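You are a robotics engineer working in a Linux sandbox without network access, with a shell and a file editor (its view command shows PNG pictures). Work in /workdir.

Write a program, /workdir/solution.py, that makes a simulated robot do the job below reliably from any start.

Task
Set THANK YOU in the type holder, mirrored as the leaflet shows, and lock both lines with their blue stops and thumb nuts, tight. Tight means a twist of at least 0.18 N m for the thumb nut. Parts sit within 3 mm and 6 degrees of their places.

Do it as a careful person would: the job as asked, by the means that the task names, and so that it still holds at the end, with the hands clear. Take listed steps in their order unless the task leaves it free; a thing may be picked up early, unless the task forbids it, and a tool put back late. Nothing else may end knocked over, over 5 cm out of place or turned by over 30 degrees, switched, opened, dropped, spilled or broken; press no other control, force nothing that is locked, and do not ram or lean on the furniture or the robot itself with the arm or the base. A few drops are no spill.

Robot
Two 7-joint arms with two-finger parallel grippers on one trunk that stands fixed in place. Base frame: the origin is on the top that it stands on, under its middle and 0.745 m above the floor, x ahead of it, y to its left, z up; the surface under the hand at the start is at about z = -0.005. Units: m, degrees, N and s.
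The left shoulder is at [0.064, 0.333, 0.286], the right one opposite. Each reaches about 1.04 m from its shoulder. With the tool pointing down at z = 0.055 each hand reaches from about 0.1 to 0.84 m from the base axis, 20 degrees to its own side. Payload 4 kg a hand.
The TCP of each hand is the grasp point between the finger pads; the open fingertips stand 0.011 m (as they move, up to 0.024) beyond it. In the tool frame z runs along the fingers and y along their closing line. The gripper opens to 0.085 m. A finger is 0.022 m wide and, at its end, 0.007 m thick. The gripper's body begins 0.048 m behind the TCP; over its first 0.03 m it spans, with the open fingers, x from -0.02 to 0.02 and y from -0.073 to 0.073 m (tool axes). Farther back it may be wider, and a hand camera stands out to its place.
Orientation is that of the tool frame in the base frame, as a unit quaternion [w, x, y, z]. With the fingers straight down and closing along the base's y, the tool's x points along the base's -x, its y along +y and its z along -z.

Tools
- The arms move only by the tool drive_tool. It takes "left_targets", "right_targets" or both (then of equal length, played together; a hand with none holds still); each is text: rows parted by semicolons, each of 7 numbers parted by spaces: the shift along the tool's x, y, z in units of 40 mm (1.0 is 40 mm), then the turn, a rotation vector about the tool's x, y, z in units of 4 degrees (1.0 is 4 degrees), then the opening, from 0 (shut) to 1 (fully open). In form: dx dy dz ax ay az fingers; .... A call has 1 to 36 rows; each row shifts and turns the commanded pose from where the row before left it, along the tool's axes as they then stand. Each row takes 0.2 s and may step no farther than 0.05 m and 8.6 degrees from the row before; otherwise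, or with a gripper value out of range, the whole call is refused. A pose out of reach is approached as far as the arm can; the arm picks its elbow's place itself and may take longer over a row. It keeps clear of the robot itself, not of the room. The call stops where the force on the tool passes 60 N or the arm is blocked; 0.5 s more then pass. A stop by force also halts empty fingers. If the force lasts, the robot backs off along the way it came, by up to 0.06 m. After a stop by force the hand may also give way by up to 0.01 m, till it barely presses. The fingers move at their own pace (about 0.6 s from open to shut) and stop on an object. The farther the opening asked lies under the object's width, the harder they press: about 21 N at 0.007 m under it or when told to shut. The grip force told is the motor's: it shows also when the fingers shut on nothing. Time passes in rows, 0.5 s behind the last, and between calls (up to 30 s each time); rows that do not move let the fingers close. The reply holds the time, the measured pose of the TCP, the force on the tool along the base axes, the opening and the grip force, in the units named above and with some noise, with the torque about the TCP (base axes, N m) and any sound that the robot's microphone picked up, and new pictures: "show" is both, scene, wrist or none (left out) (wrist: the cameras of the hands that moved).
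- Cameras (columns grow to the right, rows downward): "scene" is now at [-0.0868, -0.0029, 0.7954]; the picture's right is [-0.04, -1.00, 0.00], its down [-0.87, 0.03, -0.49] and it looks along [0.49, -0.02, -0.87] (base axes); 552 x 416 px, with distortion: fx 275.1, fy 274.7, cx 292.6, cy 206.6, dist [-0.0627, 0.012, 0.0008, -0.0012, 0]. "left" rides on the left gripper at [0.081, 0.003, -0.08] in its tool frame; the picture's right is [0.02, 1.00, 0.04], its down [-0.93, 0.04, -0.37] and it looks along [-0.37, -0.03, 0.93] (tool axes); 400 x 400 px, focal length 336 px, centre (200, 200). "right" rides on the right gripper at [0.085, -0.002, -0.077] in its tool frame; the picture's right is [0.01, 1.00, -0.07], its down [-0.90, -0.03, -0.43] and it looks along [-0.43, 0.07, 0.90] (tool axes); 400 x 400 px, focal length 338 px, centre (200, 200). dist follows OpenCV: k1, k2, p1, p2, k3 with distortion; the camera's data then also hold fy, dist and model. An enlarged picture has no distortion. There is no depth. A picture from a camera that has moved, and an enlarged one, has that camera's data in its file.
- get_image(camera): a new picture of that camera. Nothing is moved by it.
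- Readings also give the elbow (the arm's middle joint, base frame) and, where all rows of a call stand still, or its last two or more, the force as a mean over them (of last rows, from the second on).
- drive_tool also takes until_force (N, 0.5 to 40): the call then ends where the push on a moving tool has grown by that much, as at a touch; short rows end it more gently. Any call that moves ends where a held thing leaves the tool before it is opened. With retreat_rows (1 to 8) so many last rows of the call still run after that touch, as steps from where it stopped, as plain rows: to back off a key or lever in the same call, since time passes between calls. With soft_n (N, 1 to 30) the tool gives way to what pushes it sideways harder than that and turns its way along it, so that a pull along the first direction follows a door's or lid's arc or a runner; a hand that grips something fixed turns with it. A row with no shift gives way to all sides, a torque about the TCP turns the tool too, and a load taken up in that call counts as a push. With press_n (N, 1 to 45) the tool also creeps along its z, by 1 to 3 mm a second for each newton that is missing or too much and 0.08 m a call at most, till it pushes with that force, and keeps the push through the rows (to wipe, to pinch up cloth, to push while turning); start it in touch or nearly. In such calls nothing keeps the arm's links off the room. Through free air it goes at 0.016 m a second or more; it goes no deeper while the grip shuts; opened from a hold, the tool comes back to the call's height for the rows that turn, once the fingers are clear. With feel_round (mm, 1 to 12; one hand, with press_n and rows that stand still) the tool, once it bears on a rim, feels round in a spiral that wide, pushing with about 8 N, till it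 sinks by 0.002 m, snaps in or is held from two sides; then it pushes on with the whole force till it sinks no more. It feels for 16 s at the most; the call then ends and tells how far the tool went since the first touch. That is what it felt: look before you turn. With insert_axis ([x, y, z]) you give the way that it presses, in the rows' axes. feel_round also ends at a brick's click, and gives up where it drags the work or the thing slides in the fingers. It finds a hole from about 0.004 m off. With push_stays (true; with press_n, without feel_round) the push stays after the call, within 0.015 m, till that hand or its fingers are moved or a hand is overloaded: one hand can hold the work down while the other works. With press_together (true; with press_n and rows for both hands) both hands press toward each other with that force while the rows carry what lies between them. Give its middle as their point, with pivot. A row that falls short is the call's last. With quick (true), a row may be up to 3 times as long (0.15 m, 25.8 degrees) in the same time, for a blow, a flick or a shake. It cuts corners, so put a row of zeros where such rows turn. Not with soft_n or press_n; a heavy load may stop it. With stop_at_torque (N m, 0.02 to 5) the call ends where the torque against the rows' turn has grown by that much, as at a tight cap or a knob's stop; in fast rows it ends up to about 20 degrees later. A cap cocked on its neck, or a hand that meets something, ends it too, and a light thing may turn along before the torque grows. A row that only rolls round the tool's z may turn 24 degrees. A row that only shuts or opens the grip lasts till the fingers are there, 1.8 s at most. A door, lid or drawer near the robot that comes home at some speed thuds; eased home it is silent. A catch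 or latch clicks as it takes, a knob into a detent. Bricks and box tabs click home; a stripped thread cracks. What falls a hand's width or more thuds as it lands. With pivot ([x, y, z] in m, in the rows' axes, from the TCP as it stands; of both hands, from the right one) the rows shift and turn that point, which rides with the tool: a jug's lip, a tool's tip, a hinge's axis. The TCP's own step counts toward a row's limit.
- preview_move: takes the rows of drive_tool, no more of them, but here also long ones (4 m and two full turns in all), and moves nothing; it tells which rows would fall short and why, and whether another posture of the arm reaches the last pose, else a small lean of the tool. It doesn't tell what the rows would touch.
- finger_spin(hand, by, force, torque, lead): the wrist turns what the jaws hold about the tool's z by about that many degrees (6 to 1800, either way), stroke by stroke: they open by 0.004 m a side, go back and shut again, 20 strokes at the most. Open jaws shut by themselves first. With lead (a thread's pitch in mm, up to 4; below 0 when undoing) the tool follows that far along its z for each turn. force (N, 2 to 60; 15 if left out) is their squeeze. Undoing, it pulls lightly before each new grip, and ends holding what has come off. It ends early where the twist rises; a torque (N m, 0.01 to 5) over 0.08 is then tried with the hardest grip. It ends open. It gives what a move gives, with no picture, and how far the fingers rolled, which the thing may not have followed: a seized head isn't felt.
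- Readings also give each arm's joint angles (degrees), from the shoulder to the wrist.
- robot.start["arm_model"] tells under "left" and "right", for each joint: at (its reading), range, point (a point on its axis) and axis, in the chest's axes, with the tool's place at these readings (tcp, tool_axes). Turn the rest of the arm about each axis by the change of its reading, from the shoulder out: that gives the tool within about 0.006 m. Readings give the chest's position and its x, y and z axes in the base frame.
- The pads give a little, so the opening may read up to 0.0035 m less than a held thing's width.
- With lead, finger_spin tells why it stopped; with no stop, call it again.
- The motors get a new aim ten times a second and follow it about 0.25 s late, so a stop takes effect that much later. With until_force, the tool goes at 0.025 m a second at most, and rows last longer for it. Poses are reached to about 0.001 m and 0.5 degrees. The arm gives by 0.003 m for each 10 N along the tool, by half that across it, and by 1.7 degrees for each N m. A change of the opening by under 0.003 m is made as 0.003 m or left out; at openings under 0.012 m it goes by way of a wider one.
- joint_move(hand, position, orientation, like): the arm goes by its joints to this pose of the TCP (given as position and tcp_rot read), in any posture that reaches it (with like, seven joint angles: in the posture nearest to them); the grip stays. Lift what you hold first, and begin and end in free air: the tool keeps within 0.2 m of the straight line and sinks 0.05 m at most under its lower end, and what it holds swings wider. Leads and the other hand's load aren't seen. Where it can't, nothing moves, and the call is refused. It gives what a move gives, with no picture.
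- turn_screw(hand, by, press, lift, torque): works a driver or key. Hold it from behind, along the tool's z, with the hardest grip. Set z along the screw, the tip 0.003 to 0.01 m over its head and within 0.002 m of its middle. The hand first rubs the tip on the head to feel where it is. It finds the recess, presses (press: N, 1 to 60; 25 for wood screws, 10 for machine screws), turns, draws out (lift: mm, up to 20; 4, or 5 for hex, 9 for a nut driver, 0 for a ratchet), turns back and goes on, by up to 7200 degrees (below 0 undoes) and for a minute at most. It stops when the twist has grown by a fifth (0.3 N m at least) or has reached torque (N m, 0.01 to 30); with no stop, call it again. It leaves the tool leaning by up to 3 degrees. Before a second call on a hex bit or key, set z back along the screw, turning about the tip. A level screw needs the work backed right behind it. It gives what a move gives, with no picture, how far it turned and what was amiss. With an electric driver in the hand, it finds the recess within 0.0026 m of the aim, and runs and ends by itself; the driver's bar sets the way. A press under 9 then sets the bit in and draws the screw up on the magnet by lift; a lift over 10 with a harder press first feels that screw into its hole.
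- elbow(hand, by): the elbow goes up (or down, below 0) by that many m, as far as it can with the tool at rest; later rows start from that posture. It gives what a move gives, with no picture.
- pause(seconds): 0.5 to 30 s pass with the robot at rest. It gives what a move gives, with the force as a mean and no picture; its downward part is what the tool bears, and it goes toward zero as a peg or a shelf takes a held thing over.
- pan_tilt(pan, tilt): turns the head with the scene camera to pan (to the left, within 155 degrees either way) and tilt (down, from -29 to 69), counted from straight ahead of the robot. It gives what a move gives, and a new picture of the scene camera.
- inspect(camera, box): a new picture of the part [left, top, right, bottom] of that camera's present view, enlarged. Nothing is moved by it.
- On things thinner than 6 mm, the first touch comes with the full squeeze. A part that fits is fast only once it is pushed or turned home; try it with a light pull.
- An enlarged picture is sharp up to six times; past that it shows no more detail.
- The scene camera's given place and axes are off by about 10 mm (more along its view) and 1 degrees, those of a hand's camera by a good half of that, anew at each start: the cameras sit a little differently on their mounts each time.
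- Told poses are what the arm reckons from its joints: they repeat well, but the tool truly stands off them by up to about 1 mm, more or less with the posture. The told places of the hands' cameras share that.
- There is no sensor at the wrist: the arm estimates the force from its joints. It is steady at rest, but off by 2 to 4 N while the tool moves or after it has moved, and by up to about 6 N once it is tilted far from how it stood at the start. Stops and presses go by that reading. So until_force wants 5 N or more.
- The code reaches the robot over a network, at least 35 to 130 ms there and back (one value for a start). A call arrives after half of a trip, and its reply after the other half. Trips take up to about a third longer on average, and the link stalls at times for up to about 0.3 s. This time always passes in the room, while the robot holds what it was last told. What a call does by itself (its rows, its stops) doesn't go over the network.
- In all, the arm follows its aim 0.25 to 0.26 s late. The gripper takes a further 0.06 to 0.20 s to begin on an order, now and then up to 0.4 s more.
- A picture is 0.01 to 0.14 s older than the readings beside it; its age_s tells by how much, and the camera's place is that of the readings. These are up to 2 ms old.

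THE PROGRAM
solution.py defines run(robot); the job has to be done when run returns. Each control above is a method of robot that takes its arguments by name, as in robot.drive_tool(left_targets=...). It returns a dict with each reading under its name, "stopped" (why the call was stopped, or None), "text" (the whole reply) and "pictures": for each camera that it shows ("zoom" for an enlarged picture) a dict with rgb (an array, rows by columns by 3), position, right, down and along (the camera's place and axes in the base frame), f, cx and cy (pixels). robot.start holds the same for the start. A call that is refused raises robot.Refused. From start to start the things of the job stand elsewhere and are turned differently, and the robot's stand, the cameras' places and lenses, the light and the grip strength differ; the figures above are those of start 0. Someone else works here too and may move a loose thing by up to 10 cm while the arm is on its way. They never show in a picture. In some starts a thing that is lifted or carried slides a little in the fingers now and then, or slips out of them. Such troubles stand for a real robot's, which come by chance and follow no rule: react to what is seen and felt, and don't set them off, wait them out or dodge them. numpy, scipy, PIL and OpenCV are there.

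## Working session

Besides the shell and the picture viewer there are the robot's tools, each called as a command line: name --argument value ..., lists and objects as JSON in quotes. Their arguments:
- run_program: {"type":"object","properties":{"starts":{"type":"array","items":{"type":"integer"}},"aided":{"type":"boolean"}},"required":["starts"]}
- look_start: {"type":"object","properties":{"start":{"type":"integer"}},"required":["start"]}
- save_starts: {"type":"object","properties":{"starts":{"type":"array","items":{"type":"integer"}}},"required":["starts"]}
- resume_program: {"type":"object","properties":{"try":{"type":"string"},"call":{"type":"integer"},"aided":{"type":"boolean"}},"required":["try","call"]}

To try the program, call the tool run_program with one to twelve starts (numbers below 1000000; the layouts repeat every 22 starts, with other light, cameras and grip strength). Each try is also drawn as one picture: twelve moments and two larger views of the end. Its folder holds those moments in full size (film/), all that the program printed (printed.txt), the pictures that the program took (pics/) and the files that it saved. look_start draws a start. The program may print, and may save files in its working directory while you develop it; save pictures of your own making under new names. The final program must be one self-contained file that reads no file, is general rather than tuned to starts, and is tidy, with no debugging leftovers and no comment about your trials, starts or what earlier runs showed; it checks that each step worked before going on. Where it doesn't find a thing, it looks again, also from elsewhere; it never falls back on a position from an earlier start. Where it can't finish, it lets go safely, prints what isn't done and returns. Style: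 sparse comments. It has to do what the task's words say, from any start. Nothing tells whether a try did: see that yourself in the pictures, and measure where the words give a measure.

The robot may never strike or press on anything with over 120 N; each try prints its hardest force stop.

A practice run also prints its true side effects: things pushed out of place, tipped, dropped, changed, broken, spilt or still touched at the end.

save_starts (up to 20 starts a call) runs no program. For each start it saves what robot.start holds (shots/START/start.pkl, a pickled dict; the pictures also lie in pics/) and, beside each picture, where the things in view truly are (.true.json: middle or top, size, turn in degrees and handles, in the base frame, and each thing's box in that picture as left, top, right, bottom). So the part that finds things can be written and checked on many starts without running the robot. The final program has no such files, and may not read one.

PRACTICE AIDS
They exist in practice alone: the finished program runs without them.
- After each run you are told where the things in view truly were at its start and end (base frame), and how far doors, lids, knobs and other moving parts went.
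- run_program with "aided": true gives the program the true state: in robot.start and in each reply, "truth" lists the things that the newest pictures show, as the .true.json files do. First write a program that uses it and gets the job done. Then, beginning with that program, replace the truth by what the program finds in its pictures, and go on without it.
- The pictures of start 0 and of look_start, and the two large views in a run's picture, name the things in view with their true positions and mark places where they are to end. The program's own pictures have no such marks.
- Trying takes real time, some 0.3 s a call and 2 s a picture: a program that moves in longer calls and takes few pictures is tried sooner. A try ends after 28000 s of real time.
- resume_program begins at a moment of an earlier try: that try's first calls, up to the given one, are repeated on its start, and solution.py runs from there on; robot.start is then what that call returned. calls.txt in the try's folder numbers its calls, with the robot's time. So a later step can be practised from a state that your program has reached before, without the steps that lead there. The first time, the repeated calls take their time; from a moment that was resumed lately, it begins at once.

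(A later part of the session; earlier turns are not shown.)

```bash
cd /workdir && cat dev/src/f_parts.py; cat dev/src/h_plan.py
```

```text
# ---------------------------------------------------------------- the parts
# Sizes are nominal, in mm. A part's frame lies in its middle, with the holder's axes when set.

BODY_DEPTH, TYPE_HEIGHT, RELIEF, BLOCK_HEIGHT = 21.5, 22.0, 1.6, 19.0
STOP_LENGTH, STOP_HEAD, STOP_PLATE, STOP_HOLE = 46.5, 14.1, 8.0, -11.0
NUT_RADIUS, NUT_HEIGHT, LONGEST_THREAD, THREAD_PITCH = 12.35, 12.0, 9.6, 1.0
BLOCK_WIDTHS = {"short spacing block": 10.0, "long spacing block": 26.0}

# Width and clockwise outline of each letter; outlines that start at x = 0 are mirrored there.
LETTERS = {
    "T": (15.2, "0,8 6,8 6,5 1.5,5 1.5,-8 0,-8"),
    "H": (16.6, "0,1.5 4.1,1.5 4.1,7.9 7.1,7.9 7.1,-7.9 4.1,-7.9 4.1,-1.5 0,-1.5"),
    "A": (18.8, "0,8 1.4,8 8.6,-8.1 5.3,-8.1 3.8,-5 0,-5; 0,-2 2.5,-2 0,3.6"),
    "N": (17.4, "7.6,7.9 7.6,-7.9 4.55,-7.9 4.55,3.3 -4.3,-7.9 -7.6,-7.9 -7.6,7.9 -4.55,7.9 "
                "-4.55,-3.3 4.3,7.9 7.6,7.9"),
    "K": (16.2, "7,7.9 7,-7.9 3.9,-7.9 3.9,-3 1.7,-1 -3.6,-8.1 -7.5,-8.1 -0.4,1.2 -7.7,8.1 "
                "-3.1,8.1 3.9,1.3 3.9,7.9 7,7.9"),
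    "Y": (18.0, "0,1.5 5,8.1 7.9,8.1 7.9,6.8 1.55,-1.7 1.55,-8 0,-8"),
    "O": (18.4, "0,8.1 3,7.7 5.6,6.45 7.4,4.5 8.1,2.1 8.1,-2.1 7.4,-4.5 5.6,-6.45 3,-7.7 0,-8.1; "
                "0,-5.05 2.2,-4.7 3.7,-4 5,-2.3 5,2.3 3.7,4 2.2,4.7 0,5.05"),
    "U": (17.0, "0,-4.9 1.7,-4.65 3.2,-3.85 4.4,-2.2 4.4,8 7.4,8 7.4,-2.2 6.75,-4.35 5.25,-6.15 "
                "2.8,-7.6 0,-8"),
}
LINES = (["short spacing block", *"THANK"], ["long spacing block", *"YOU"])
UPRIGHT = np.eye(3)
ON_A_SIDE = [turn(X, 90), turn(Y, 90), turn(X, -90), turn(Y, -90)]


def prism(profile):
    """The edges of a profile (x, z) drawn out to the depth of the type."""
    front, back = ([(x, y, z) for x, z in profile + profile[:1]] for y in (-BODY_DEPTH / 2, BODY_DEPTH / 2))
    return [front, back, *zip(front[1:], back[1:])]


def circle(x, z, radius):
    return turn(Z, np.linspace(0, 360, int(4 * radius) + 1)) @ [radius, 0, z] + x * X


class Shape(Model):
    """A kind of part: also how it can rest, and the turns that leave it looking the same."""

    def __init__(self, name, colour, lines, boxes, rests, symmetries, scale):
        super().__init__(lines, 1.6, scale, boxes)
        self.name, self.colour, self.rests = name, colour, rests
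        self.is_block = name in BLOCK_WIDTHS
        self.symmetries = frame(axes=symmetries)
        self.hull = np.concatenate([apply(middle, half * CUBE) for middle, half in self.boxes])
        self.core = np.concatenate([apply(middle, half * CUBE * 0.6) for middle, half in self.boxes])
        self.half = self.hull.max(0)

    def is_upright(self, pose):
        return np.max(self.symmetries[:, :3, 2] @ pose[2, :3]) > 0.99

    def leanings(self):
        """How it can stand on an edge, propped on something."""
        turns = [tilt @ rest for rest in self.rests
                 for axis in (X, Y) for tilt in turn(axis, [-45, -30, -15, 15, 30, 45])]
        ups = [max(map(tuple, np.round(axes[2] @ self.symmetries[:, :3, :3], 2))) for axes in turns]
        return dict(zip(ups, turns)).values()

    def foot(self, pose):
        return apply(pose, self.hull)[..., 2].min(-1)

    def colours(self, view, pose):
        return view.rectified(apply(pose, self.core)[None])[0][0] + 4.0

    def is_plain(self, view, pose):
        """Whether the face that shows best is free of print."""
        toward = (view.eye - pose[:3, 3]) @ pose[:3, :3]
        axis = np.argmax(abs(toward) / self.half)
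        face = apply(pose, np.roll(level_grid(np.sign(toward[axis]) * Z, 0.7, 0.1), axis + 1, -1) * self.half)
        tone = sample(view.tones(0.9), view.project(face)).mean(-1)
        return np.mean(abs(tone - ndimage.median_filter(tone, 7)) * view.sees(face)) < 0.035

    def has_colour(self, view, pose):
        red, _, blue = self.colours(view, pose).T
        warmth = np.log(red / blue)
        if self.colour == "blue":
            return np.median(warmth) < -0.35
        if self.colour == "brass":
            return np.percentile(warmth, 85) > 0.55
        return -0.3 < np.percentile(warmth, 25) < 0.5


def make_shapes(scale):
    def block(width, height):
        x, z = width / 2, height / 2
        return prism([(-x, -z), (x, -z), (x, z), (-x, z)]), [box((-x, x), across, (-z, z))]

    across, shapes = (-BODY_DEPTH / 2, BODY_DEPTH / 2), []
    for name, (width, text) in LETTERS.items():
        glyph = [np.array([[*point.split(","), TYPE_HEIGHT / 2 + RELIEF] for point in line.split()], float)
                 for line in text.split(";")]
        glyph += [line[::-1] * [-1, 1, 1] for line in glyph if line[0, 0] == 0]
        edges, boxes = block(width, TYPE_HEIGHT)
        turns = turn(Z, [0, 180] if name in "HNO" else [0])
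        rests = [UPRIGHT, *ON_A_SIDE[:4 // len(turns)], turn(X, 180)]
        shapes.append(Shape(name, "brass", {0: edges, -1: glyph}, boxes, rests, turns, scale))
    for name, width in BLOCK_WIDTHS.items():
        edges, boxes = block(width, BLOCK_HEIGHT)
        turns = [UPRIGHT, turn(Z, 180), turn(X, 180), turn(Y, 180)]
        shapes.append(Shape(name, "grey", {0: edges}, boxes, [UPRIGHT, *ON_A_SIDE[:2]], turns, scale))

    x, z = STOP_LENGTH / 2, BLOCK_HEIGHT / 2
    neck, plate = x - STOP_HEAD, STOP_PLATE - z
    edges = prism([(-x, -z), (x, -z), (x, z), (neck, z), (neck, plate), (-x, plate)])
    edges += [circle(STOP_HOLE, level, 3.8) for level in (plate, -z)]
    boxes = [box((neck, x), across, (-z, z)), box((-x, x), across, (-z, plate))]
    rests = [UPRIGHT, *ON_A_SIDE[:3], turn(Y, 199)]
    shapes.append(Shape("stop", "blue", {0: edges}, boxes, rests, [UPRIGHT], scale))

    z = NUT_HEIGHT / 2
    edges = [circle(0, side * level, radius)
             for side in (1, -1) for level, radius in ((z, 11.7), (z - 0.9, 12.5))]
    bore = [circle(0, z, 3.45), circle(0, -z, 3.45)[::-1]]
    x, y, _ = turn(Z, 11.25) @ (NUT_RADIUS * X)
    boxes = [box((-x, x), (-y, y), (-z, z), frame(axes=axes)) for axes in turn(Z, np.arange(8) * 22.5)]
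    shapes.append(Shape("nut", "grey", {0: edges, -1: 2 * bore}, boxes, [UPRIGHT, ON_A_SIDE[1]],
                        turn(Z, np.arange(0, 360, 45)), scale))
    return {shape.name: shape for shape in shapes}


def settle(shape, views, pose, reaches=(7, 7, 5, 4, 3, 2)):
    """Fits a part from a rough pose: flat on a face, unless it clearly leans."""
    up = max(((rest @ twin[:3, :3])[2] for rest in shape.rests for twin in shape.symmetries),
             key=lambda axis: axis @ pose[2, :3])
    righting = Rotation.align_vectors([Z], [pose[:3, :3] @ up])[0].as_matrix()
    flat = shape.fit(views, frame(pose[:3, 3], righting @ pose[:3, :3]), [5, 5, 4, 0, 0, 6], reaches)
    leaning = shape.fit(views, pose, [5, 5, 4, 8, 8, 6], reaches)
    clearly = leaning.merit > 1.1 * flat.merit and up @ leaning.pose[2, :3] < np.cos(np.radians(4))
    return leaning if clearly else flat


def recognise(views, point, shapes, plausible, expected=None, lost=None):
    """The part whose middle is near a point in close-ups, or None. A lost one may lie at any slant."""
    view = views[0]
    edges = EdgeMap(view, point, 16 * MM)

    def guesses(shape, rest):
        repeats = sum(rest[2] @ twin[:3, :3] @ rest[2] > 0.99 for twin in shape.symmetries)
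        poses = frame(point, turn(Z, np.arange(0, 360 / repeats, 6)) @ rest)
        tried = [edges.slide(shape, pose) for pose in poses]
        merits = np.array([guess.merit for guess in tried])
        peaks = np.flatnonzero(merits >= ndimage.maximum_filter1d(merits, 5, mode="wrap"))
        return [tried[k] for k in peaks if plausible(tried[k])]

    def fitted(guess, foreseen=False):
        part = settle(guess.shape, [view], guess.pose)
        if len(views) > 1:
            part = replace(settle(guess.shape, views, part.pose), share=part.share)
        part.merit *= (1.1 if foreseen else 1) * (1.12 if part.shape.is_upright(part.pose) else 1)
        part.legible = part.shape.colour != "brass" or unit(view.eye - part.place) @ part.pose[:3, 2] > 0.3
        if expected and expected.legible:
            part.legible |= foreseen
            part.merit *= 1 if part.legible else 0.85
        if part.shape.is_block and not (part.share > 0.72 and part.shape.is_plain(view, part.pose)):
            return []
        in_sight = view.shows(view.project(part.place), 20) and abs(part.place[2] - point[2]) < 25 * MM
        return [part] if in_sight and plausible(part) else []

    found = []
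    if expected:
        found = fitted(expected, True) + fitted(edges.slide(expected.shape, expected.pose), True)
    upright = [(shape, UPRIGHT) for shape in shapes]
    lying = [(shape, rest) for shape in shapes for rest in shape.rests[1:]]
    leaning = [(lost, rest) for rest in lost.leanings()] if lost else []
    for ways, number, least in ((upright, 6, 0), (lying, 24, 0), (leaning, 20, 0.76)):
        best = max(found, key=merit_of, default=None)
        if best and best.share > 0.9 and (best.shape.is_upright(best.pose) or not best.shape.is_block):
            break
        ranked = sorted((guess for way in ways for guess in guesses(*way)), key=merit_of)
        found += [part for guess in ranked[-number:] for part in fitted(guess) if part.share >= least]
    best = max(found, key=merit_of, default=None)
    return best if best and best.share > 0.62 and best.merit > 24 * len(views) else None


def fit_held(shape, view, expected, pads):
    """A part between the finger pads: as expected, unless it has clearly slid or swung."""
    axes = pads[:3, :3]
    firm = shape.fit([view], expected, [0.15, 1, 0.15, 0.1, 0.3, 0.1], axes=axes)
    edges, sight = EdgeMap(view, firm.place, 0.012), unit(firm.place - view.eye)
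    swung = [edges.slide(shape, frame(expected[:3, 3], tilt @ expected[:3, :3]), sight)
             for tilt in turn(axes[:, 1], np.arange(-32, 33, 4))]
    slid = max((shape.fit([view], guess.pose, [3, 1, 3, 0.1, 5, 0.1], axes=axes)
                for guess in [firm, *sorted(swung, key=merit_of)[-4:]]),
               key=lambda part: part.merit * (1 - angle_between(part.pose, expected) / 150))
    if slid.merit < 1.08 * firm.merit:
        return firm
    # One picture tells depth poorly; within that doubt, a short and mostly downward slide is likeliest.
    weights = sight * [1, 1, 0.25]
    slip = apply(slid.pose @ inverse(expected), pads[:3, 3]) - pads[:3, 3]
    depth = np.clip(slip @ weights / (sight @ weights), -4 * MM, 9 * MM)
    return replace(slid, pose=shifted(slid.pose, -depth * sight))


def mimics(part, known):
    """Whether a sighting is only a known part, seen again or mistaken."""
    solid = Obstacles(-1, moved(known.pose, known.shape.boxes))
    inside = solid.distance(apply(part.pose, part.shape.core)) < 0
    return (length(part.place - known.place) < 8 * MM
            or inside.any() and (part.share < 0.8 or part.shape is known.shape))


# ---------------------------------------------------------------- planning

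PICK_PLAY, RELEASE_PLAY, SPIN_PLAY = 11 * MM, 7 * MM, 6 * MM
BACK_OFF = frame(-0.055 * Z)
OVERLOOKS = frame([(-0.035, 0, -0.09), (-0.02, 0.04, -0.08), (-0.02, -0.04, -0.08),
                   (0, 0, -0.12), (0.04, 0, -0.09)])
ACROSS_Y = np.eye(3)
ACROSS = ACROSS_Y, turn(Z, 90), turn(X, 90)


def handy(tools):
    """Whether the tool leans little enough, and has its fingers more beside than over each other."""
    return (lean_of(tools) < 63) & (abs(tools[..., 2, 1]) < 0.7)


def over_table(tools, gap):
    return handy(tools) & (Obstacles(0).clearance(tools, finger_balls(gap)) > 2.2 * MM)


class Grips:
    """Ways to hold a part across one of its axes: tool poses in its frame, and their costs."""

    def __init__(self, shape, across):
        half = abs(shape.half @ across)
        self.width = 2 * half[1]
        u, v = np.meshgrid(*(np.arange(0.35 * MM - h, h, 0.7 * MM) for h in half[::2]))
        face = np.column_stack([u.ravel(), 0 * u.ravel(), v.ravel()])
        solid, side = Obstacles(-1, shape.boxes), (half[1] - 0.02 * MM) * Y
        face = face[np.all(solid.distance(np.stack([face + side, face - side]) @ across.T) < 0, 0)]
        grid = np.meshgrid(np.arange(-15, 15.1, 1.5), np.arange(6, 23, 1.2))
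        shift, depth = np.reshape(grid, (2, -1, 1)) * MM
        tools, costs = [], []
        for axes in turn(Y, np.arange(0, 360, 10)):
            x, _, z = (face @ axes).T
            touched = (abs(x - x.mean() - shift) < FINGER_HALF_WIDTH) & (z < z.min() + depth - MM)
            weights = touched / np.maximum(touched.sum(1, keepdims=True), 1)
            spread = np.sqrt(abs(weights @ (x ** 2 + z ** 2) - (weights @ x) ** 2 - (weights @ z) ** 2)) / MM
            lever = (weights @ x - x.mean()) / MM
            off_centre = abs(lever - shift[:, 0] / MM)
            lacking = np.maximum(min(100, len(face) / 3) - touched.sum(1), 0)
            cost = 0.1 * off_centre ** 2 + 24 * np.maximum(off_centre - 6.5, 0)
            cost += 0.2 * abs(lever) + 0.4 * lacking
            good = (touched.sum(1) >= 36) & (off_centre < 8.5)
            places = (x.mean() + shift) * X + (z.min() + depth - tip_reach(self.width)) * Z
            for flip in turn(Z, [0, 180]):
                tools.append(frame(axes=across @ axes) @ frame(places[good], flip))
                costs.append(60 / spread[good] + cost[good])
        self.tools, self.costs = np.concatenate(tools), np.concatenate(costs)


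@dataclass(eq=False)
class Slot:
    """A part's place in the holder's frame, and the part once it is there. Where the hand cannot get to
    the place, the part is left short of it, and the next ones push it home. A nut is raised till run down."""

    shape: Shape
    line: int
    pose: np.ndarray
    part: Sighting = None
    short: float = 0.0
    raised: float = 0.0
    tight: bool = False

    def present_pose(self):
        return shifted(self.pose, self.raised * Z - self.short * X)

    def __str__(self):
        return f"the {self.shape.name} of line {self.line + 1}"


def make_slots(shapes, scale):
    """All places, in the leaflet's order: spacing blocks, letters, stops, nuts."""
    blocks, letters, stops, nuts = [], [], [], []
    for line, names in enumerate(LINES):
        end = np.array([0, CHANNEL_Y[line], -CHANNEL_DEPTH]) * scale * MM
        stud = end + STUD_X[line] * scale * MM * X
        for name in names:
            shape = shapes[name]
            slot = Slot(shape, line, frame(end + shape.half * [-1, 0, 1]))
            (blocks if shape.is_block else letters).append(slot)
            end = end - (2 * shape.half[0] + 0.05 * MM) * X
        stop, nut = BLOCK_HEIGHT / 2 * Z - STOP_HOLE * X, (STOP_PLATE + NUT_HEIGHT / 2) * Z
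        stops.append(Slot(shapes["stop"], line, frame(stud + stop * scale * MM)))
        nuts.append(Slot(shapes["nut"], line, frame(stud + nut * scale * MM)))
    return blocks + letters + stops + nuts


@dataclass(eq=False)
class Plan:
    """Which arm holds a part how, and where the part goes: into a slot, or onto the table."""

    cost: float
    arm: Arm
    grip: np.ndarray
    width: float
    goal: np.ndarray
    slot: Slot = None
    short: float = 0.0
    sweep: np.ndarray = None
    taker: Arm = None


def cheapest(plans):
    possible = (plan for plan in plans if plan and np.isfinite(plan.cost))
    return min(possible, key=lambda plan: plan.cost, default=None)


class World:
    """What is known of the table, and the plans that follow from it."""

    def __init__(self, arms):
        self.arms = arms
        self.table, self.scale = TALLEST, USUAL_SCALE
        self.holder = self.holder_model = self.map = None
        self.shapes, self.slots, self.parts, self.leaflet, self.board = {}, [], [], [], []
        self.feet = [box((-0.053, 0.053), (-0.053, 0.053), (-0.02, 0.003), frame(arm.base)) for arm in arms]
        self.failures, self.refuted = [], []
        self._grips, self._rests = {}, {}

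    def grips(self, shape, across=ACROSS_Y):
        key = shape.name, across.tobytes()
        if key not in self._grips:
            self._grips[key] = Grips(shape, across)
        return self._grips[key]

    def rests(self, shape):
        """How a part can be put on the table, and the cost of the moves that it then takes to right it.
        Where the table is in the fingers' way, it may be let go just over it."""
        if shape not in self._rests:
            turns = (frame(axes=rest) @ twin for twin in shape.symmetries for rest in shape.rests)
            turns = {tuple(np.round(pose[2], 2) + 0): pose for pose in turns}.values()
            poses = np.array([shifted(pose, -shape.foot(pose) * Z) for pose in turns])
            upright = np.array([shape.is_upright(pose) for pose in poses])
            grips = [self.grips(shape, across) for across in ACROSS]
            usable = np.block([[over_table(pose @ each.tools, each.width) for each in grips]
                               for pose in poses])
            moves = 2 - upright - (usable & usable[upright].any(0)).any(1)
            self._rests[shape] = [*zip(poses, 150 * moves), (shifted(poses[upright][0], 4 * MM * Z), 220)]
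        return self._rests[shape]

    def loose_parts(self):
        return [part for part in self.parts if all(slot.part is not part for slot in self.slots)]

    def filled(self, line):
        return [slot for slot in self.slots if slot.part and slot.line == line]

    def all_found(self):
        wanted = Counter(slot.shape.name for slot in self.slots)
        missing = wanted - Counter(part.shape.name for part in self.parts if part.legible)
        unread = sum(not part.legible for part in self.parts)
        return set(missing) <= set(LETTERS) and missing.total() <= unread

    def over_holder(self, point, margin):
        bounds = np.array([FLANGE_X, BODY_Y]) * self.scale * MM
        offset = apply(inverse(self.holder), point)[:2] - bounds.mean(1)
        return all(abs(offset) < np.ptp(bounds, axis=1) / 2 + [margin, max(margin, 0)])

    def grounded(self, part, view, doubt):
        """A part's pose, moved along the line of sight onto the nearest thing that could bear it."""
        foot, poses = part.shape.foot(part.pose), []
        top, board = self.holder[2, 3], Obstacles(-1, self.board)
        channel = top - CHANNEL_DEPTH * self.scale * MM
        for level, bears in ((self.table, lambda place: True),
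                             (self.table + BOARD_HEIGHT, lambda place: board.distance(place) < 0.022),
                             (top, lambda place: self.over_holder(place, 0)),
                             (channel, lambda place: self.over_holder(place, 0))):
            place = view.at_height(part.place, part.place[2] + level - foot)
            if bears(place) and abs(level - max(foot, self.table)) < doubt:
                poses.append(frame(place, part.pose[:3, :3]))
        return min(poses, key=lambda pose: abs(pose[2, 3] - part.place[2]), default=part.pose)

    def part_boxes(self, *without):
        return [item for part in self.parts if part not in without
                for item in moved(part.pose, part.shape.boxes)]

    def rods(self, arm, column=0.055):
        """The arms' columns, the head's mast and the other arm."""
        rods = [(0 * Z, 0.3 * Z, 0.05), (0.3 * Z, np.array([-0.14, 0, 0.85]), 0.06)]
        for other in self.arms:
            rods += [(other.base, other.base + 0.3 * Z, column)] + other.rods() * (other is not arm)
        return rods

    def screens(self, arm, tool):
        """What may block the view of a hand's camera, but for the hand."""
        _, elbow, wrist = elbow_up(arm.base, tool)
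        own = [(arm.base + SHOULDER_Z * Z, elbow, 0.06), (elbow, wrist, 0.05)]
        return self.leaflet + self.feet + [rod_box(*rod) for rod in self.rods(arm, 0.047) + own]

    def obstacles(self, arm, *without):
        boxes = self.leaflet + self.feet + self.board + self.part_boxes(*without)
        if self.holder_model:
            boxes += moved(shifted(self.holder, MM * Z), self.holder_model.boxes)
        return Obstacles(self.table + 1.5 * MM, boxes, self.rods(arm))

    def costs(self, arm, tools, gaps, obstacles, lean_cost):
        """How awkward it is to stand at each tool pose and to come and go from there."""
        flat = tools.reshape(-1, 4, 4)
        lean = lean_of(flat)
        cost = np.where(handy(flat), lean_cost * lean * (1 + (lean / 60) ** 3), np.inf)
        close = obstacles.near(flat[:, :3, 3].mean(0), np.ptp(flat[:, :3, 3], axis=0).max() / 2 + 0.05)

        def table(poses):
            room = Obstacles(obstacles.table).clearance(poses, finger_balls(gaps[0])[::6])
            return np.where(room > 0, 0, np.inf)

        def fingers(poses):
            room = np.min([close.clearance(poses, finger_balls(gap)) for gap in gaps], 0) / MM
            return np.where(room > 0.6, 2.5 * np.maximum(2.5 - room, 0), np.inf)

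        def hand(poses):
            room = obstacles.arm_clearance(arm.base, poses, max(gaps)) / MM
            return np.where(room > 7, 0.5 * np.maximum(22 - room, 0), np.inf)

        def failed(poses):
            return sum(25 * (length(poses[:, :3, 3] - pose[:3, 3]) < 0.05) * (angle_between(poses, pose) < 8)
                       for other, pose in self.failures if other is arm)

        tests = [table, lambda poses: strain(arm.base, poses), fingers, hand, failed,
                 lambda poses: 0.2 * strain(arm.base, poses @ BACK_OFF),
                 lambda poses: 0.2 * strain(arm.base, shifted(poses, 0.075 * Z)),
                 lambda poses: 0.2 * fingers(poses @ frame(-0.015 * Z)),
                 lambda poses: 0.2 * hand(poses @ BACK_OFF)]
        for test in tests:
            live = np.isfinite(cost)
            if live.any():
                cost[live] += test(flat[live])
        return cost.reshape(tools.shape[:-2])

    def pick_costs(self, arm, part, grips):
        """For each grip: its cost, and the part's symmetry that gives it."""
        twins = part.shape.symmetries[:4 if part.shape.name == "nut" else 1]
        tools, gaps = part.pose @ twins[:, None] @ grips.tools, [grips.width, grips.width + PICK_PLAY]
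        costs = self.costs(arm, tools, gaps, self.obstacles(arm, part), 0.25)
        return costs.min(0) + grips.costs, twins[costs.argmin(0)]

    def round_slot(self, arm, slot, short, part=None):
        """The obstacles at a slot. The fingers keep off the line, however it stands across its channel."""
        line = self.filled(slot.line) * (slot.shape.name != "nut")
        obstacles = self.obstacles(arm, part, *(other.part for other in line))
        obstacles.boxes += [(self.holder @ shifted(other.pose, -min(short, other.short) * X),
                             other.shape.half + 3 * MM * Y) for other in line]
        return obstacles

    def fits(self, arm, plan):
        """Whether a part can still be set as it now sits in the fingers."""
        tool, obstacles = self.holder @ plan.goal @ plan.grip, self.round_slot(arm, plan.slot, plan.short)
        return (obstacles.clearance(tool, finger_balls(plan.width)) > -0.7 * MM
                and obstacles.arm_clearance(arm.base, tool, plan.width) > 3 * MM)

    def place_costs(self, arm, slot, short, grips, part):
        """For each grip: the cost of setting a part in a slot, and its pose in the holder."""
        goals = shifted(slot.pose, -short * X) @ slot.shape.symmetries
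        tools, gaps = self.holder @ goals[:, None] @ grips.tools, [grips.width, grips.width + RELEASE_PLAY]
        costs = self.costs(arm, tools, gaps, self.round_slot(arm, slot, short, part), 0.5)
        return costs.min(0), goals[costs.argmin(0)]

    def plan_setting(self, part, slot, active):
        """The best way to take a part straight to its slot, and the best that the slot allows."""
        grips, plans, ideals = self.grips(slot.shape), [], []
        last = next(other for other in self.slots if other.shape.name == LINES[slot.line][-1])
        shorts = np.arange(0, max(slot.pose[0, 3] - last.pose[0, 3], 0) + MM, 8 * MM)
        for short, arm in itertools.product(shorts, self.arms):
            extra = 12 * (arm is not active) + 12 * (arm.holder is None) + 20 * (short > 0) + 0.2 * short / MM
            if short and any(ideal.cost < extra + 25 for ideal in ideals):
                continue
            place, goals = self.place_costs(arm, slot, short, grips, part)
            ideals.append(Plan(np.min(place + grips.costs) + extra, arm, None, 0, None))
            if part.legible and np.isfinite(place).any():
                pick, twins = self.pick_costs(arm, part, grips)
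                k = np.argmin(pick + place)
                plans.append(Plan(pick[k] + place[k] + extra, arm, twins[k] @ grips.tools[k], grips.width,
                                  goals[k] @ inverse(twins[k]), slot, short))
        return cheapest(plans), cheapest(ideals)

    def free_spots(self, arm, taker):
        """A few bare places, with their costs, for one arm to put a part and the taker to fetch it."""
        room = self.map.room()
        cells, room = self.map.cells[room > 0.035], room[room > 0.035]
        around = self.obstacles(arm)
        clear = Obstacles(-1, around.boxes, around.rods).distance(cells + 0.01 * Z)
        cost = 200 * np.maximum(0.12 - clear, 0) + 400 * np.maximum(0.07 - room, 0)
        cost += 15 * length(cells - self.holder[:3, 3]) + np.where(clear > 0.04, 0, np.inf)
        for other in (arm, taker):
            cost += 300 * np.maximum(abs(length(cells - other.base) - 0.46) - 0.1, 0)
        spots = []
        while len(spots) < 3 and np.isfinite(cost).any():
            spots.append((cost.min(), cells[np.argmin(cost)]))
            cost[length(cells - spots[-1][1]) < 0.08] = np.inf
        return spots

    def plan_rest(self, arm, taker, part, tools, costs, width):
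        """The best of some grips and the best free place to put a part, as upright as it can be."""
        plans, obstacles, gaps = [], self.obstacles(arm, part), [width, width + PICK_PLAY]
        spots, headings = self.free_spots(arm, taker), turn(Z, np.arange(0, 360, 20))
        for lying, rest_cost in self.rests(part.shape):
            held = lying @ tools
            fine = over_table(held, width)
            order = np.flatnonzero(fine)[np.argsort((costs + 0.25 * lean_of(held))[fine])]
            _, firsts = np.unique(np.round(tools[order, :3, 0], 2), axis=0, return_index=True)
            chosen = order[np.sort(firsts)[:14]]
            for spot_cost, spot in spots if len(chosen) else ():
                goals = frame(spot, headings) @ lying
                total = self.costs(arm, goals[:, None] @ tools[chosen], gaps, obstacles, 0.25)
                facing = goals[:, :3, 0 if part.shape.is_upright(lying) else 2] @ unit(spot - taker.base)
                total += costs[chosen] + 12 * abs(facing)[:, None] + spot_cost + rest_cost
                g, k = np.unravel_index(np.argmin(total), total.shape)
                plans.append(Plan(total[g, k], arm, tools[chosen[k]], width, goals[g], taker=taker))
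        return cheapest(plans)

    def plan_relay(self, part, taker):
        plans = []
        for arm, across in itertools.product(self.arms, ACROSS):
            grips = self.grips(part.shape, across)
            pick, twins = self.pick_costs(arm, part, grips)
            pick += 20 * (arm is not taker) + 4 * (across is not ACROSS_Y)
            good = np.isfinite(pick)
            if good.any():
                tools = (twins @ grips.tools)[good]
                plans.append(self.plan_rest(arm, taker, part, tools, pick[good], grips.width))
        return cheapest(plans)

    def plan_strokes(self, slot, active):
        """The arm and grip that turn a nut farthest without meeting the stop's head."""
        grips, plans, angles = self.grips(slot.shape), [], np.arange(-60, 61, 3)
        nut, gaps = self.holder @ slot.pose, [grips.width, grips.width + SPIN_PLAY]
        for arm in self.arms:
            obstacles = self.obstacles(arm, slot.part)
            obstacles.boxes = [(pose, half + 0.8 * MM) for pose, half in obstacles.boxes]
            rough = grips.costs + self.costs(arm, nut @ grips.tools, gaps, obstacles, 0.5)
            for k in [k for k in np.argsort(rough)[:60] if np.isfinite(rough[k])]:
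                tools = nut @ frame(axes=turn(Z, angles)) @ grips.tools[k]
                runs, _ = ndimage.label(np.isfinite(self.costs(arm, tools, gaps, obstacles, 0)))
                free = angles[runs == runs[len(angles) // 2]]
                cost = rough[k] + 900 / (np.ptp(free) + 1) + 8 * (arm is not active)
                plans.append(Plan(cost, arm, grips.tools[k], grips.width, nut, slot, sweep=free[[-1, 0]]))
        return cheapest(plans)
```

```bash
cd /workdir && cat dev/sum.sh dev/lg.sh dev/build.sh dev/fumble.py; ls runs | tail -8
```

```text
#!/bin/bash
# anomalies of the last run of each start
for s in "$@"; do d=$(ls -d /workdir/runs/*_start$s | tail -1); echo "== $s $(grep -o 'calibrate = [0-9.]*' $d/log.txt | head -1) $(tail -1 $d/log.txt | cut -c1-24)"
grep -E '!!|= False|SLOT.*False|REFUSED|TEXT|-> table|choose_plan.*None|Error|< search_holder|< read_letter' $d/log.txt | grep -vE '< advance|put_down =|< survey|< set_in !!|< pick !!.*met some|< approach !!.*(clear way|stopped|short)|< audit' | sed -E 's/  */ /g; s/ spacing block//g; s/ of line//g; s/\(the readings.*//; s/; the commanded.*//; s/(lower|travel|reach_in)\([^=!]*/\1 /; s/ at pose.*//; s/stopped in row [0-9]* \(.* hand\): //; s/Setback //; s/grip\[[^]]*\] //; s/ [0-9]*s\]/]/; s/\([0-9.]*s\)//' | cut -c1-${W:-110} | tail -n +${S:-1} | head -${N:-12}; done
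#!/bin/bash
# lg.sh start from to
d=$(ls -d /workdir/runs/*_start$1 | tail -1)
awk -F'[][ ]+' -v a=$2 -v b=$3 '$2>=a && $2<=b' $d/log.txt | grep -vE "use\(|stroke|identify.*None|STOPPED.*changed by|look|pick\(\)|set_in\(\)|< advance|approach\(|recover\(\)$|put_down\(\)|${X:-zzz}" | sed -E 's/  */ /g; s/ [0-9]*s\]/]/; s/\([0-9.]*s\)//; s/pose//g; s/identify\([^=]*/id /; s/ spacing block//g; s/; the commanded.*//; s/out of reach, approached as far as the arm can//; s/= None//; s/, arr\([0-9, ]*\)//; s/Setback //; s/stopped in row [0-9]* \([a-z]* hand\): //' | cut -c1-${W:-150} | head -${N:-40}
#!/bin/sh
cd /workdir
python3 - <<'PY'
import glob,re
s='\n\n\n'.join(open(f).read().strip('\n') for f in sorted(glob.glob('dev/src/[a-j]_*.py')))+'\n'
open('solution.py','w').write(re.sub(r'\n{4,}','\n\n\n',s))
PY
[ "$1" = clean ] || cat dev/trace.py "$@" >> solution.py
python3 -m py_compile solution.py


_set_in, _rng, _n = Job.set_in, None, [0]


def _fumbling(self):
    global _rng
    _rng = _rng or np.random.default_rng(int(abs(self.world.holder[0, 3]) * 1e7))
    if _n[0] < 4 and _rng.random() < 0.28:
        _n[0] += 1
        off = np.array([_rng.uniform(-0.025, 0.015), _rng.uniform(-0.025, 0.025), 0.045])
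        self.carry(self.arm.holder @ frame(off) @ self.plan.goal @ frame(axes=turn(Z, _rng.uniform(-12, 12))))
        LOG("FUMBLE !!", self.held.shape.name, np.round(self.arm.pose[:3, 3] * 1e3))
        self.arm.set_gap(0.04)
        raise Setback("fumbled")
    return _set_in(self)


Job.set_in = _fumbling


def _no_tighten(self, slot):
    slot.tight = True
    return True


Job.tighten = _no_tighten
029_start94
029_start97
030_start12
030_start2
030_start20
030_start3
030_start8
030_start89
```

```bash
cd /workdir && N=70 W=150 dev/sum.sh 2; echo; N=30 W=150 dev/sum.sh 3
```

```text
== 2 calibrate = 1.002 [ 638   1578s] cpu 670.3
[ 98] FUMBLE !! long [ 361. -432. 86.]
[ 119] < search_holder = False 
[ 132] < approach !! the long is not as it was
[ 137] choose_plan(the long 2) = <plan right c51 lean30 -> table [0.169 0.024 0.003]> 
[ 142] choose_plan(the long 2) = <plan right c28 lean0 -> table [0.169 0.024 0.003]> 
[ 146] choose_plan(the long 2) = <plan right c52 lean30 -> table [0.169 0.024 0.003]> 
[ 150] choose_plan(the long 2) = <plan right c28 lean0 -> table [0.169 0.024 0.003]> 
[ 154] choose_plan(the long 2) = <plan right c52 lean30 -> table [0.169 0.024 0.003]> 
[ 154] choose_plan(the long 2) = <plan right c52 lean30 -> table [0.169 0.024 0.003]> 
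[ 158] choose_plan(the long 2) = <plan right c53 lean20 -> table [0.169 0.024 0.003]> 
[ 197] travel !! the held thing left the tool
[ 201] < read_letter = <H [ 442.3 -432.8 1.5] yaw-21.9 tilt90 s0.85 m79> 
[ 225] choose_plan(the H 1) = <plan right c67 lean50 -> table [ 0.239 -0.016 0.004]> 
[ 269] FUMBLE !! A [ 369. -345. 84.]
[ 276] < search_holder = True 
[ 285] < read_letter = <A [ 373.7 -350.2 25.3] yaw137.2 tilt163 s0.96 m90 illegible> 
[ 285] choose_plan(the A 1) = <plan right c214 lean140 -> table [ 0.239 -0.016 0.003]> 
[ 290] choose_plan(the A 1) = <plan right c226 lean140 -> table [ 0.239 -0.016 0.003]> 
[ 294] choose_plan(the A 1) = <plan right c238 lean120 -> table [0.169 0.024 0.003]> 
[ 313] < read_letter = <A [169.1 23.3 2.6] yaw-19.9 tilt90 s0.88 m80> 
[ 313] choose_plan(the A 1) = <plan right c172 lean90 -> table [ 0.349 -0.626 0.003]> 
[ 328] choose_plan(the A 1) = <plan right c65 lean50 -> table [ 0.239 -0.016 0.004]> 
[ 356] < pick !! the held thing left the tool
[ 370] FUMBLE !! A [ 361. -378. 86.]
[ 377] < search_holder = True 
[ 386] FUMBLE !! A [ 381. -359. 91.]
[ 394] < search_holder = True 
[ 397] < read_letter = <A [ 366.7 -347.3 17.6] yaw-134.2 tilt91 s0.82 m86> 
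[ 397] choose_plan(the A 1) = <plan right c203 lean100 -> table [0.319 0.044 0.003]> 
[ 402] choose_plan(the A 1) = None 
[ 402] choose_plan(the A 1) = None 
[ 468] < make_room = False 
[ 472] < search_holder = True 
[ 475] < read_letter = <A [ 366.5 -347.1 17.6] yaw-134.4 tilt91 s0.81 m85> 
[ 475] choose_plan(the A 1) = <plan right c196 lean100 -> table [0.169 0.024 0.003]> 
[ 480] choose_plan(the A 1) = None 
[ 480] choose_plan(the A 1) = None 
[ 550] < make_room = False 
[ 554] < search_holder = True 
[ 557] < read_letter = <A [ 366.6 -347.2 17.6] yaw-134.3 tilt91 s0.82 m87> 
[ 557] choose_plan(the A 1) = <plan right c196 lean100 -> table [0.169 0.024 0.003]> 
[ 572] choose_plan(the A 1) = <plan right c166 lean90 -> table [0.339 0.064 0.003]> 
[ 580] < pick !! the held thing left the tool
[ 590] < read_letter = <A [165.2 24.4 2.6] yaw-13.3 tilt90 s0.88 m78> 
[ 590] choose_plan(the A 1) = <plan right c166 lean90 -> table [0.369 0.084 0.003]> 
[ 606] choose_plan(the A 1) = <plan right c166 lean90 -> table [0.229 0.084 0.003]> 
[ 621] choose_plan(the A 1) = <plan right c166 lean90 -> table [0.369 0.084 0.003]> 

== 3 calibrate = 0.9177 [ 451   1441s] cpu 662.6
[ 64] choose_plan(the short 1) = <plan right c49 lean20 -> table [ 0.497 -0.346 0.005]> 
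[ 201] < pick !! the K is not between the fingers
[ 209] < approach !! the K is not as it was
[ 223] FUMBLE !! K [ 377. -380. 86.]
[ 230] < search_holder = True 
[ 239] < read_letter = <Y [ 352.5 -383.2 18.7] yaw105.6 tilt165 s0.94 m109 illegible> 
[ 239] choose_plan(the K 1) = <plan right c223 lean120 -> table [ 0.607 -0.426 0.005]> 
[ 244] < approach !! the Y is not as it was
[ 253] < read_letter = <H [ 353.4 -383.7 18.1] yaw9.3 tilt164 s0.70 m96 illegible> 
[ 253] choose_plan(the K 1) = <plan right c223 lean120 -> table [ 0.337 -0.576 0.006]> 
[ 258] < approach !! the H is not as it was
[ 267] < read_letter = <K [ 353.6 -383.7 18.5] yaw-169.5 tilt161 s0.63 m101 illegible> 
[ 267] choose_plan(the K 1) = <plan right c228 lean120 -> table [ 0.337 -0.576 0.006]> 
[ 272] < approach !! the K is not as it was
[ 277] < search_holder = True 
[ 285] < read_letter = <Y [ 353.3 -382.7 19.1] yaw-168.6 tilt162 s0.90 m121 illegible> 
[ 285] choose_plan(the K 1) = <plan right c229 lean120 -> table [ 0.337 -0.576 0.006]> 
[ 290] < approach !! the Y is not as it was
[ 300] < read_letter = <K [ 353.6 -383.3 18.4] yaw9.7 tilt162 s0.79 m99 illegible> 
[ 300] choose_plan(the K 1) = <plan right c225 lean120 -> table [ 0.337 -0.576 0.006]> 
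[ 305] < approach !! the K is not as it was
[ 310] < search_holder = True 
[ 318] < read_letter = <Y [ 353.2 -382.7 19.2] yaw11.4 tilt162 s0.94 m126 illegible> 
[ 318] choose_plan(the K 1) = <plan right c229 lean120 -> table [ 0.337 -0.576 0.006]> 
[ 323] < approach !! the Y is not as it was
[ 333] < read_letter = <K [ 353.7 -383.6 18.2] yaw9.1 tilt163 s0.81 m108 illegible> 
[ 333] choose_plan(the K 1) = <plan right c223 lean120 -> table [ 0.337 -0.576 0.006]> 
[ 338] < approach !! the K is not as it was
[ 343] < search_holder = True 
[ 351] < read_letter = <U [ 353.1 -382.5 18.8] yaw-168.6 tilt161 s0.93 m118 illegible> 
```

```bash
cd /workdir && cat dev/trace.py; cat dev/ed.py
```

```text
# ---- development tracing
import time as _time, pickle as _pickle, functools as _ft, traceback as _tb
np.set_printoptions(suppress=True, precision=4, linewidth=200)
_log = open("log.txt", "w", buffering=1)
_state = dict(depth=0, calls=0, t=0.0, n=0, truth={})


def LOG(*a):
    print(f"[{_state['calls']:4d} {_state['t']:6.0f}s]" + "  " * _state["depth"], *a, file=_log)


def _fmt(v):
    if isinstance(v, Sighting):
        name = getattr(v.shape, "name", "model")
        return (f"<{name} {np.round(v.place * 1e3, 1)} yaw{bearing(v.pose[:3, 0]):.1f} tilt{np.degrees(np.arccos(np.clip(v.pose[2, 2], -1, 1))):.0f}"
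                f" s{v.share:.2f} m{v.merit:.0f}{'' if v.legible else ' illegible'}>")
    if isinstance(v, Plan):
        g = "" if v.grip is None else f" grip{np.round(v.grip[:3, 3] * 1e3, 1)} lean{lean_of(v.grip):.0f}"
        return f"<plan {v.arm.side} c{v.cost:.0f}{g} -> {v.slot or 'table ' + (str(np.round(v.goal[:3, 3], 3)) if v.goal is not None else '')}>"
    if isinstance(v, Arm):
        return v.side
    if isinstance(v, Shape):
        return v.name
    if isinstance(v, View):
        return f"view{getattr(v, 'tag', '')}"
    if isinstance(v, np.ndarray) and v.shape == (4, 4):
        return f"pose{np.round(v[:3, 3] * 1e3, 1)}h{bearing(v[:3, 0]):.1f}l{min(lean_of(v), 180 - lean_of(v)):.1f}"
    if isinstance(v, np.ndarray):
        return str(np.round(v, 4)) if v.size < 8 else f"arr{v.shape}"
    if isinstance(v, (list, tuple)):
        return "[" + ", ".join(_fmt(x) for x in v[:4]) + (f"..{len(v)}" if len(v) > 4 else "") + "]"
    if isinstance(v, (float, np.floating)):
        return f"{v:.4g}"
    if callable(v) or type(v).__name__ == "dict_values":
        return "."
    return str(v)[:150]


def _trace(owner, name, extra=None):
    f = owner[name] if isinstance(owner, dict) else getattr(owner, name)
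    skip = 0 if isinstance(owner, dict) else 1

    @_ft.wraps(f)
    def g(*a, **k):
        head = f"{name}({', '.join(_fmt(x) for x in list(a[skip:]) + list(k.values()) if not isinstance(x, (Plan, Sighting)))})"
        _state.setdefault("pending", []).append([head, _state["depth"], False])
        for p in _state["pending"][:-1]:
            if not p[2]:
                d, _state["depth"] = _state["depth"], p[1]
                LOG(p[0])
                _state["depth"], p[2] = d, True
        _state["depth"] += 1
        t0 = _time.process_time()
        try:
            r = f(*a, **k)
        except BaseException as e:
            _state["depth"] -= 1
            p = _state["pending"].pop()
            LOG(("< " + name if p[2] else head), "!!", type(e).__name__, str(e)[:200])
            raise
        _state["depth"] -= 1
        p = _state["pending"].pop()
        dt = _time.process_time() - t0
        x = extra(r, *a) if extra else ""
        if not p[2] or r is not None or x:
            LOG(("< " + name if p[2] else head), "=", _fmt(r), x, f"({dt:.1f}s)" if dt > 1 else "")
        return r
    if isinstance(owner, dict):
        owner[name] = g
    else:
        setattr(owner, name, g)


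def _keep(name):
    f = getattr(Arm, name)

    def g(self, *a, **k):
        v = f(self, *a, **k)
        v.tag = _state["calls"]
        d = {key: x for key, x in v.__dict__.items() if key not in ("_tones", "rgb")}
        d["png"] = cv2.imencode(".png", v.rgb)[1]
        d.update(tool=self.pose, opening=self.opening, side=self.side, fix=self.fix)
        _pickle.dump(d, open(f"v{v.tag:04d}.pkl", "wb"))
        return v
    setattr(Arm, name, g)


_keep("photo"), _keep("close_up")
_fit = Model.fit
for _n in "get_ready use look find_holder find_leaflet survey overlook read_letter find search_holder".split():
    _trace(Scout, _n)
_trace(Scout, "travel", lambda r, s, *a: f"j{np.round(s.arm.joints).astype(int)}")
_trace(Scout, "note_leaflet")
_trace(Arm, "take_posture", lambda r, s, *a: f"j{np.round(s.joints).astype(int)}")
_trace(Scout, "calibrate", lambda r, s: f"fix{np.round(s.arm.fix[:3, 3] * 1e3, 1)} {np.round(Rotation.from_matrix(s.arm.fix[:3, :3]).as_rotvec(degrees=True), 2)} holder {_fmt(s.arm.holder)}")
for _n in "audit advance choose_plan make_room approach set_in put_down recover tighten stand_clear".split():
    _trace(Job, _n)
_arm = lambda r, s, *a: f"at {_fmt(s.arm.pose)} F{np.round(s.arm.force, 1)} open{s.arm.opening * 1e3:.1f}"
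for _n in "reach_in pick lower".split():
    _trace(Job, _n, _arm)
_trace(Job, "check_hold", lambda r, s, *a: f"grip {_fmt(s.plan.grip)}")
_stroke = Job.stroke


def _stroke_logged(self, plan, swing, **k):
    r = _stroke(self, plan, swing, **k)
    extra = ""
    if "truth" in self.robot.start and swing < 5:
        t = [t for t in self.robot.get_image(camera=self.arm.side)["truth"] if "nut" in t["name"] and length(np.array(t["centre"]) - plan.goal[:3, 3]) < 0.02]
        extra = f"yaw{t[0]['yaw']:.0f}" if t else "yaw?"
    LOG("stroke", ("S" if r else "s") if k else "p", f"g{_state.get('grip', 0):.1f} T{_state.get('twist', 0):.2f} z{self.arm.pose[2, 3] * 1e3:.1f} c{np.round(plan.goal[:3, 3] * 1e3, 1)}", extra)
    return r


_set_gap = Arm.set_gap


def _set_gap_logged(self, gap):
    before, _state["grip"] = _state["last"][self.side + "_ft_torque"][2], _state["last"][self.side + "_grip_force"]
    _set_gap(self, gap)
    _state["twist"] = before - _state["last"][self.side + "_ft_torque"][2]


Arm.set_gap = _set_gap_logged
_drive = Arm.drive


def _drive_logged(self, poses, *a, **k):
    try:
        return _drive(self, poses, *a, **k)
    except Setback as e:
        if "fell short" in str(e):
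            LOG("SHORT", _fmt(self.pose), "goal", _fmt(poses[-1]), np.round(self.joints).astype(int))
        raise


Arm.drive = _drive_logged
_trace(Scout, "nut_height")
Job.stroke = _stroke_logged
_trace(Scout, "identify")
_trace(Job, "close_line", _arm)
_settle, _cs = settle, Scout.check_slot


def _check_slot(self, slot, view, *a):
    got = []
    slot.shape.fit = lambda views, pose, *b: got.append((pose, _fit(slot.shape, views, pose, *b))) or got[-1][1]
    try:
        r = _cs(self, slot, view, *a)
    finally:
        del slot.shape.fit
    place, found = got[0][0], max(got, key=lambda g: g[1].merit)[1]
    LOG("SLOT", slot, f"view{view.tag}", r, np.round((view.at_height(found.place, place[2, 3]) - place[:3, 3]) @ place[:3, :3] * 1e3, 2)[:2], f"dz{(found.place[2] - place[2, 3]) * 1e3:.1f} a{angle_between(found.pose, place):.1f} s{found.share:.2f}")
    return r


Scout.check_slot = _check_slot


class _Spy:
    def __init__(self, robot):
        self._r, self.start, self.Refused = robot, robot.start, robot.Refused

    def __getattr__(self, name):
        f = getattr(self._r, name)

        def g(**k):
            _state["calls"] += 1
            try:
                r = f(**k)
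            except self.Refused as e:
                LOG("REFUSED", name, str(e)[:300])
                raise
            _state["t"] = r.get("time_s", _state["t"])
            if "left_grip_force" in r:
                _state["last"] = r
            if r.get("stopped"):
                LOG("STOPPED", name, r["stopped"])
            for line in r["text"].splitlines():
                if any(w in line.lower() for w in ("sound", "heard", "thud", "click", "short", "microphone")):
                    LOG("TEXT", line[:200])
            return r
        return g


_run = run
_Job_init = Job.__init__


def _init(self, robot):
    _state["job"] = self
    _Job_init(self, robot)


Job.__init__ = _init


def run(robot):
    try:
        _run(_Spy(robot))
    except Exception:
        LOG(_tb.format_exc())
        print(_tb.format_exc()[-600:])
    LOG("cpu", _time.process_time())
import glob
def sub(old,new,count=1):
    hits=[f for f in sorted(glob.glob('/workdir/dev/src/*.py')) if old in open(f).read()]
    assert len(hits)==1,(hits,old[:80])
    s=open(hits[0]).read();assert s.count(old)==count,(s.count(old),old[:80])
    open(hits[0],'w').write(s.replace(old,new))
def between(start,end,new):
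    """replace from start up to (not including) end"""
    hits=[f for f in sorted(glob.glob('/workdir/dev/src/*.py')) if start in open(f).read()]
    assert len(hits)==1,(hits,start[:80])
    s=open(hits[0]).read();assert s.count(start)==1,start
    i=s.index(start);j=s.index(end,i+len(start)) if end else len(s)
    open(hits[0],'w').write(s[:i]+new+s[j:])
```

```bash
cd /workdir && X="travel|lower|reach_in|overlook" N=60 dev/lg.sh 2 556 640; echo; X="travel|lower|reach_in|overlook" N=30 dev/lg.sh 2 300 345
```

```text
[ 557] id = <A [ 366.6 -347.2 17.6] yaw-134.3 tilt91 s0.82 m87> 
[ 557] < read_letter = <A [ 366.6 -347.2 17.6] yaw-134.3 tilt91 s0.82 m87> 
[ 557] < find = <A [ 366.6 -347.2 17.6] yaw-134.3 tilt91 s0.82 m87> 
[ 557] choose_plan(the A of line 1) = <plan right c196 grip[30.2 0. 4. ] lean100 -> table [0.169 0.024 0.003]> 
[ 562] id = <A [ 369.4 -349.1 17.6] yaw-129.3 tilt89 s0.96 m83> 
[ 562] < approach = <A [ 369.4 -349.1 17.6] yaw-129.3 tilt89 s0.82 m87> 
[ 566] < pick  at [ 357.8 -356.7 86. ]h-36.5l26.5 F[-2. 1.3 -1.2] open21.6 
[ 568] check_hold() = view568 grip [32.4 0.1 3. ]h-179.8l75.6 
[ 572] < put_down = False 
[ 572] advance(the A of line 1)
[ 572] find(A, [0.1693 0.0237 0.0026]) = <A [169.3 23.7 2.6] yaw-20.0 tilt90 s0.82 m87> 
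[ 572] choose_plan(the A of line 1) = <plan right c166 grip[18.9 0. 0.2] lean90 -> table [0.339 0.064 0.003]> 
[ 576] id = <A [168.5 24.7 2.6] yaw-19.6 tilt90 s0.82 m87> 
[ 576] < approach = <A [168.5 24.7 2.6] yaw-19.6 tilt90 s0.82 m87> 
[ 580] STOPPED drive_tool the held thing left the tool
[ 580] < pick !! the held thing left the tool
[ 584] recover()  
[ 584] advance(the A of line 1)
[ 584] find(A, [0.1685 0.0248 0. ])
[ 584] survey(., 0.36)
[ 587] id = <A [168. 25.1 2.6] yaw161.0 tilt90 s0.97 m76 illegible> 
[ 587] < survey = True 
[ 587] read_letter()
[ 590] id = <A [165.2 24.4 2.6] yaw-13.3 tilt90 s0.88 m78> 
[ 590] < read_letter = <A [165.2 24.4 2.6] yaw-13.3 tilt90 s0.88 m78> 
[ 590] < find = <A [165.2 24.4 2.6] yaw-13.3 tilt90 s0.88 m78> 
[ 590] choose_plan(the A of line 1) = <plan right c166 grip[18.9 0. 0.2] lean90 -> table [0.369 0.084 0.003]> 
[ 595] id = <A [167.5 24.9 2.6] yaw-18.9 tilt90 s0.86 m108> 
[ 595] < approach = <A [167.5 24.9 2.6] yaw-18.9 tilt90 s0.88 m78> 
[ 599] < pick  at [166.9 24.5 61. ]h-18.8l0.4 F[ 0.3 0. -1.9] open21.6 
[ 602] check_hold() = view602 grip [19.1 0.2 1.3]h-3.5l89.7 
[ 606] < put_down = False 
[ 606] advance(the A of line 1)
[ 606] find(A, [0.3693 0.0837 0.0026]) = <A [369.3 83.7 2.6] yaw140.0 tilt90 s0.88 m78> 
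[ 606] choose_plan(the A of line 1) = <plan right c166 grip[18.9 0. 0.2] lean90 -> table [0.229 0.084 0.003]> 
[ 610] id = <A [368.8 83.8 2.6] yaw140.7 tilt90 s0.94 m130> 
[ 610] < approach = <A [368.8 83.8 2.6] yaw140.7 tilt90 s0.88 m78> 
[ 614] < pick  at [368.5 83.6 61.1]h140.7l0.5 F[-1.2 0.9 -3.2] open21.6 
[ 617] check_hold() = view617 grip [17.9 0.4 -0.6]h-164.4l89.9 
[ 621] < put_down = False 
[ 621] advance(the A of line 1)
[ 621] find(A, [0.2293 0.0837 0.0026]) = <A [229.3 83.7 2.6] yaw-20.0 tilt90 s0.88 m78> 
[ 621] choose_plan(the A of line 1) = <plan right c166 grip[18.9 0. 0.2] lean90 -> table [0.369 0.084 0.003]> 
[ 625] id = <A [228.8 84.6 2.6] yaw-19.5 tilt90 s0.80 m82> 
[ 625] < approach = <A [228.8 84.6 2.6] yaw-19.5 tilt90 s0.88 m78> 
[ 629] < pick  at [228.6 84.7 62. ]h-19.3l0.1 F[ 0.7 1.7 -1.2] open21.6 
[ 632] check_hold() = view632 grip [19.8 0.3 0.4]h-5.8l89.7 
[ 636] < put_down = False 
[ 636] stand_clear()
[ 637] recover()  
[ 638] cpu 670.328564522

[ 303] < pick  at [ 362.1 -333. 80.8]h-16.2l61.5 F[-0.6 -0.1 -3.5] open21.6 
[ 306] check_hold() = view306 grip [ 21.1 0.1 -23.5]h-180.0l61.4 
[ 310] < put_down = False 
[ 310] advance(the A of line 1)
[ 310] find(A, [0.1693 0.0237 0.0026])
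[ 310] read_letter()
[ 313] id = <A [169.1 23.3 2.6] yaw-19.9 tilt90 s0.88 m80> 
[ 313] < read_letter = <A [169.1 23.3 2.6] yaw-19.9 tilt90 s0.88 m80> 
[ 313] < find = <A [169.1 23.3 2.6] yaw-19.9 tilt90 s0.88 m80> 
[ 313] choose_plan(the A of line 1) = <plan right c172 grip[18.9 0. 0.2] lean90 -> table [ 0.349 -0.626 0.003]> 
[ 318] id = <A [171.6 23.8 2.6] yaw-20.3 tilt90 s0.80 m79> 
[ 318] < approach = <A [171.6 23.8 2.6] yaw-20.3 tilt90 s0.88 m80> 
[ 322] < pick  at [171.8 23.5 61.7]h-20.7l0.0 F[ 0.5 1.1 -0.4] open21.6 
[ 324] check_hold() = view324 grip [19.3 0.4 0.1]h-1.2l88.7 
[ 328] < put_down = False 
[ 328] advance(the A of line 1)
[ 328] find(A, [ 0.3493 -0.6263 0.0026]) = <A [ 349.3 -626.3 2.6] yaw40.0 tilt90 s0.88 m80> 
[ 328] choose_plan(the A of line 1) = <plan right c65 grip[21. 0. 15.8] lean50 -> table [ 0.239 -0.016 0.004]> 
[ 333] id = <A [ 346.5 -630.1 2.6] yaw39.3 tilt90 s0.84 m155> 
[ 333] < approach = <A [ 346.5 -630.1 2.6] yaw39.3 tilt90 s0.88 m80> 
[ 337] < pick  at [ 334.4 -640.8 63.5]h-140.7l40.1 F[-0.5 1.1 -1.6] open21.6 
[ 342] check_hold() = view342 grip [21.9 -0.3 15.1]h180.0l50.2 
```

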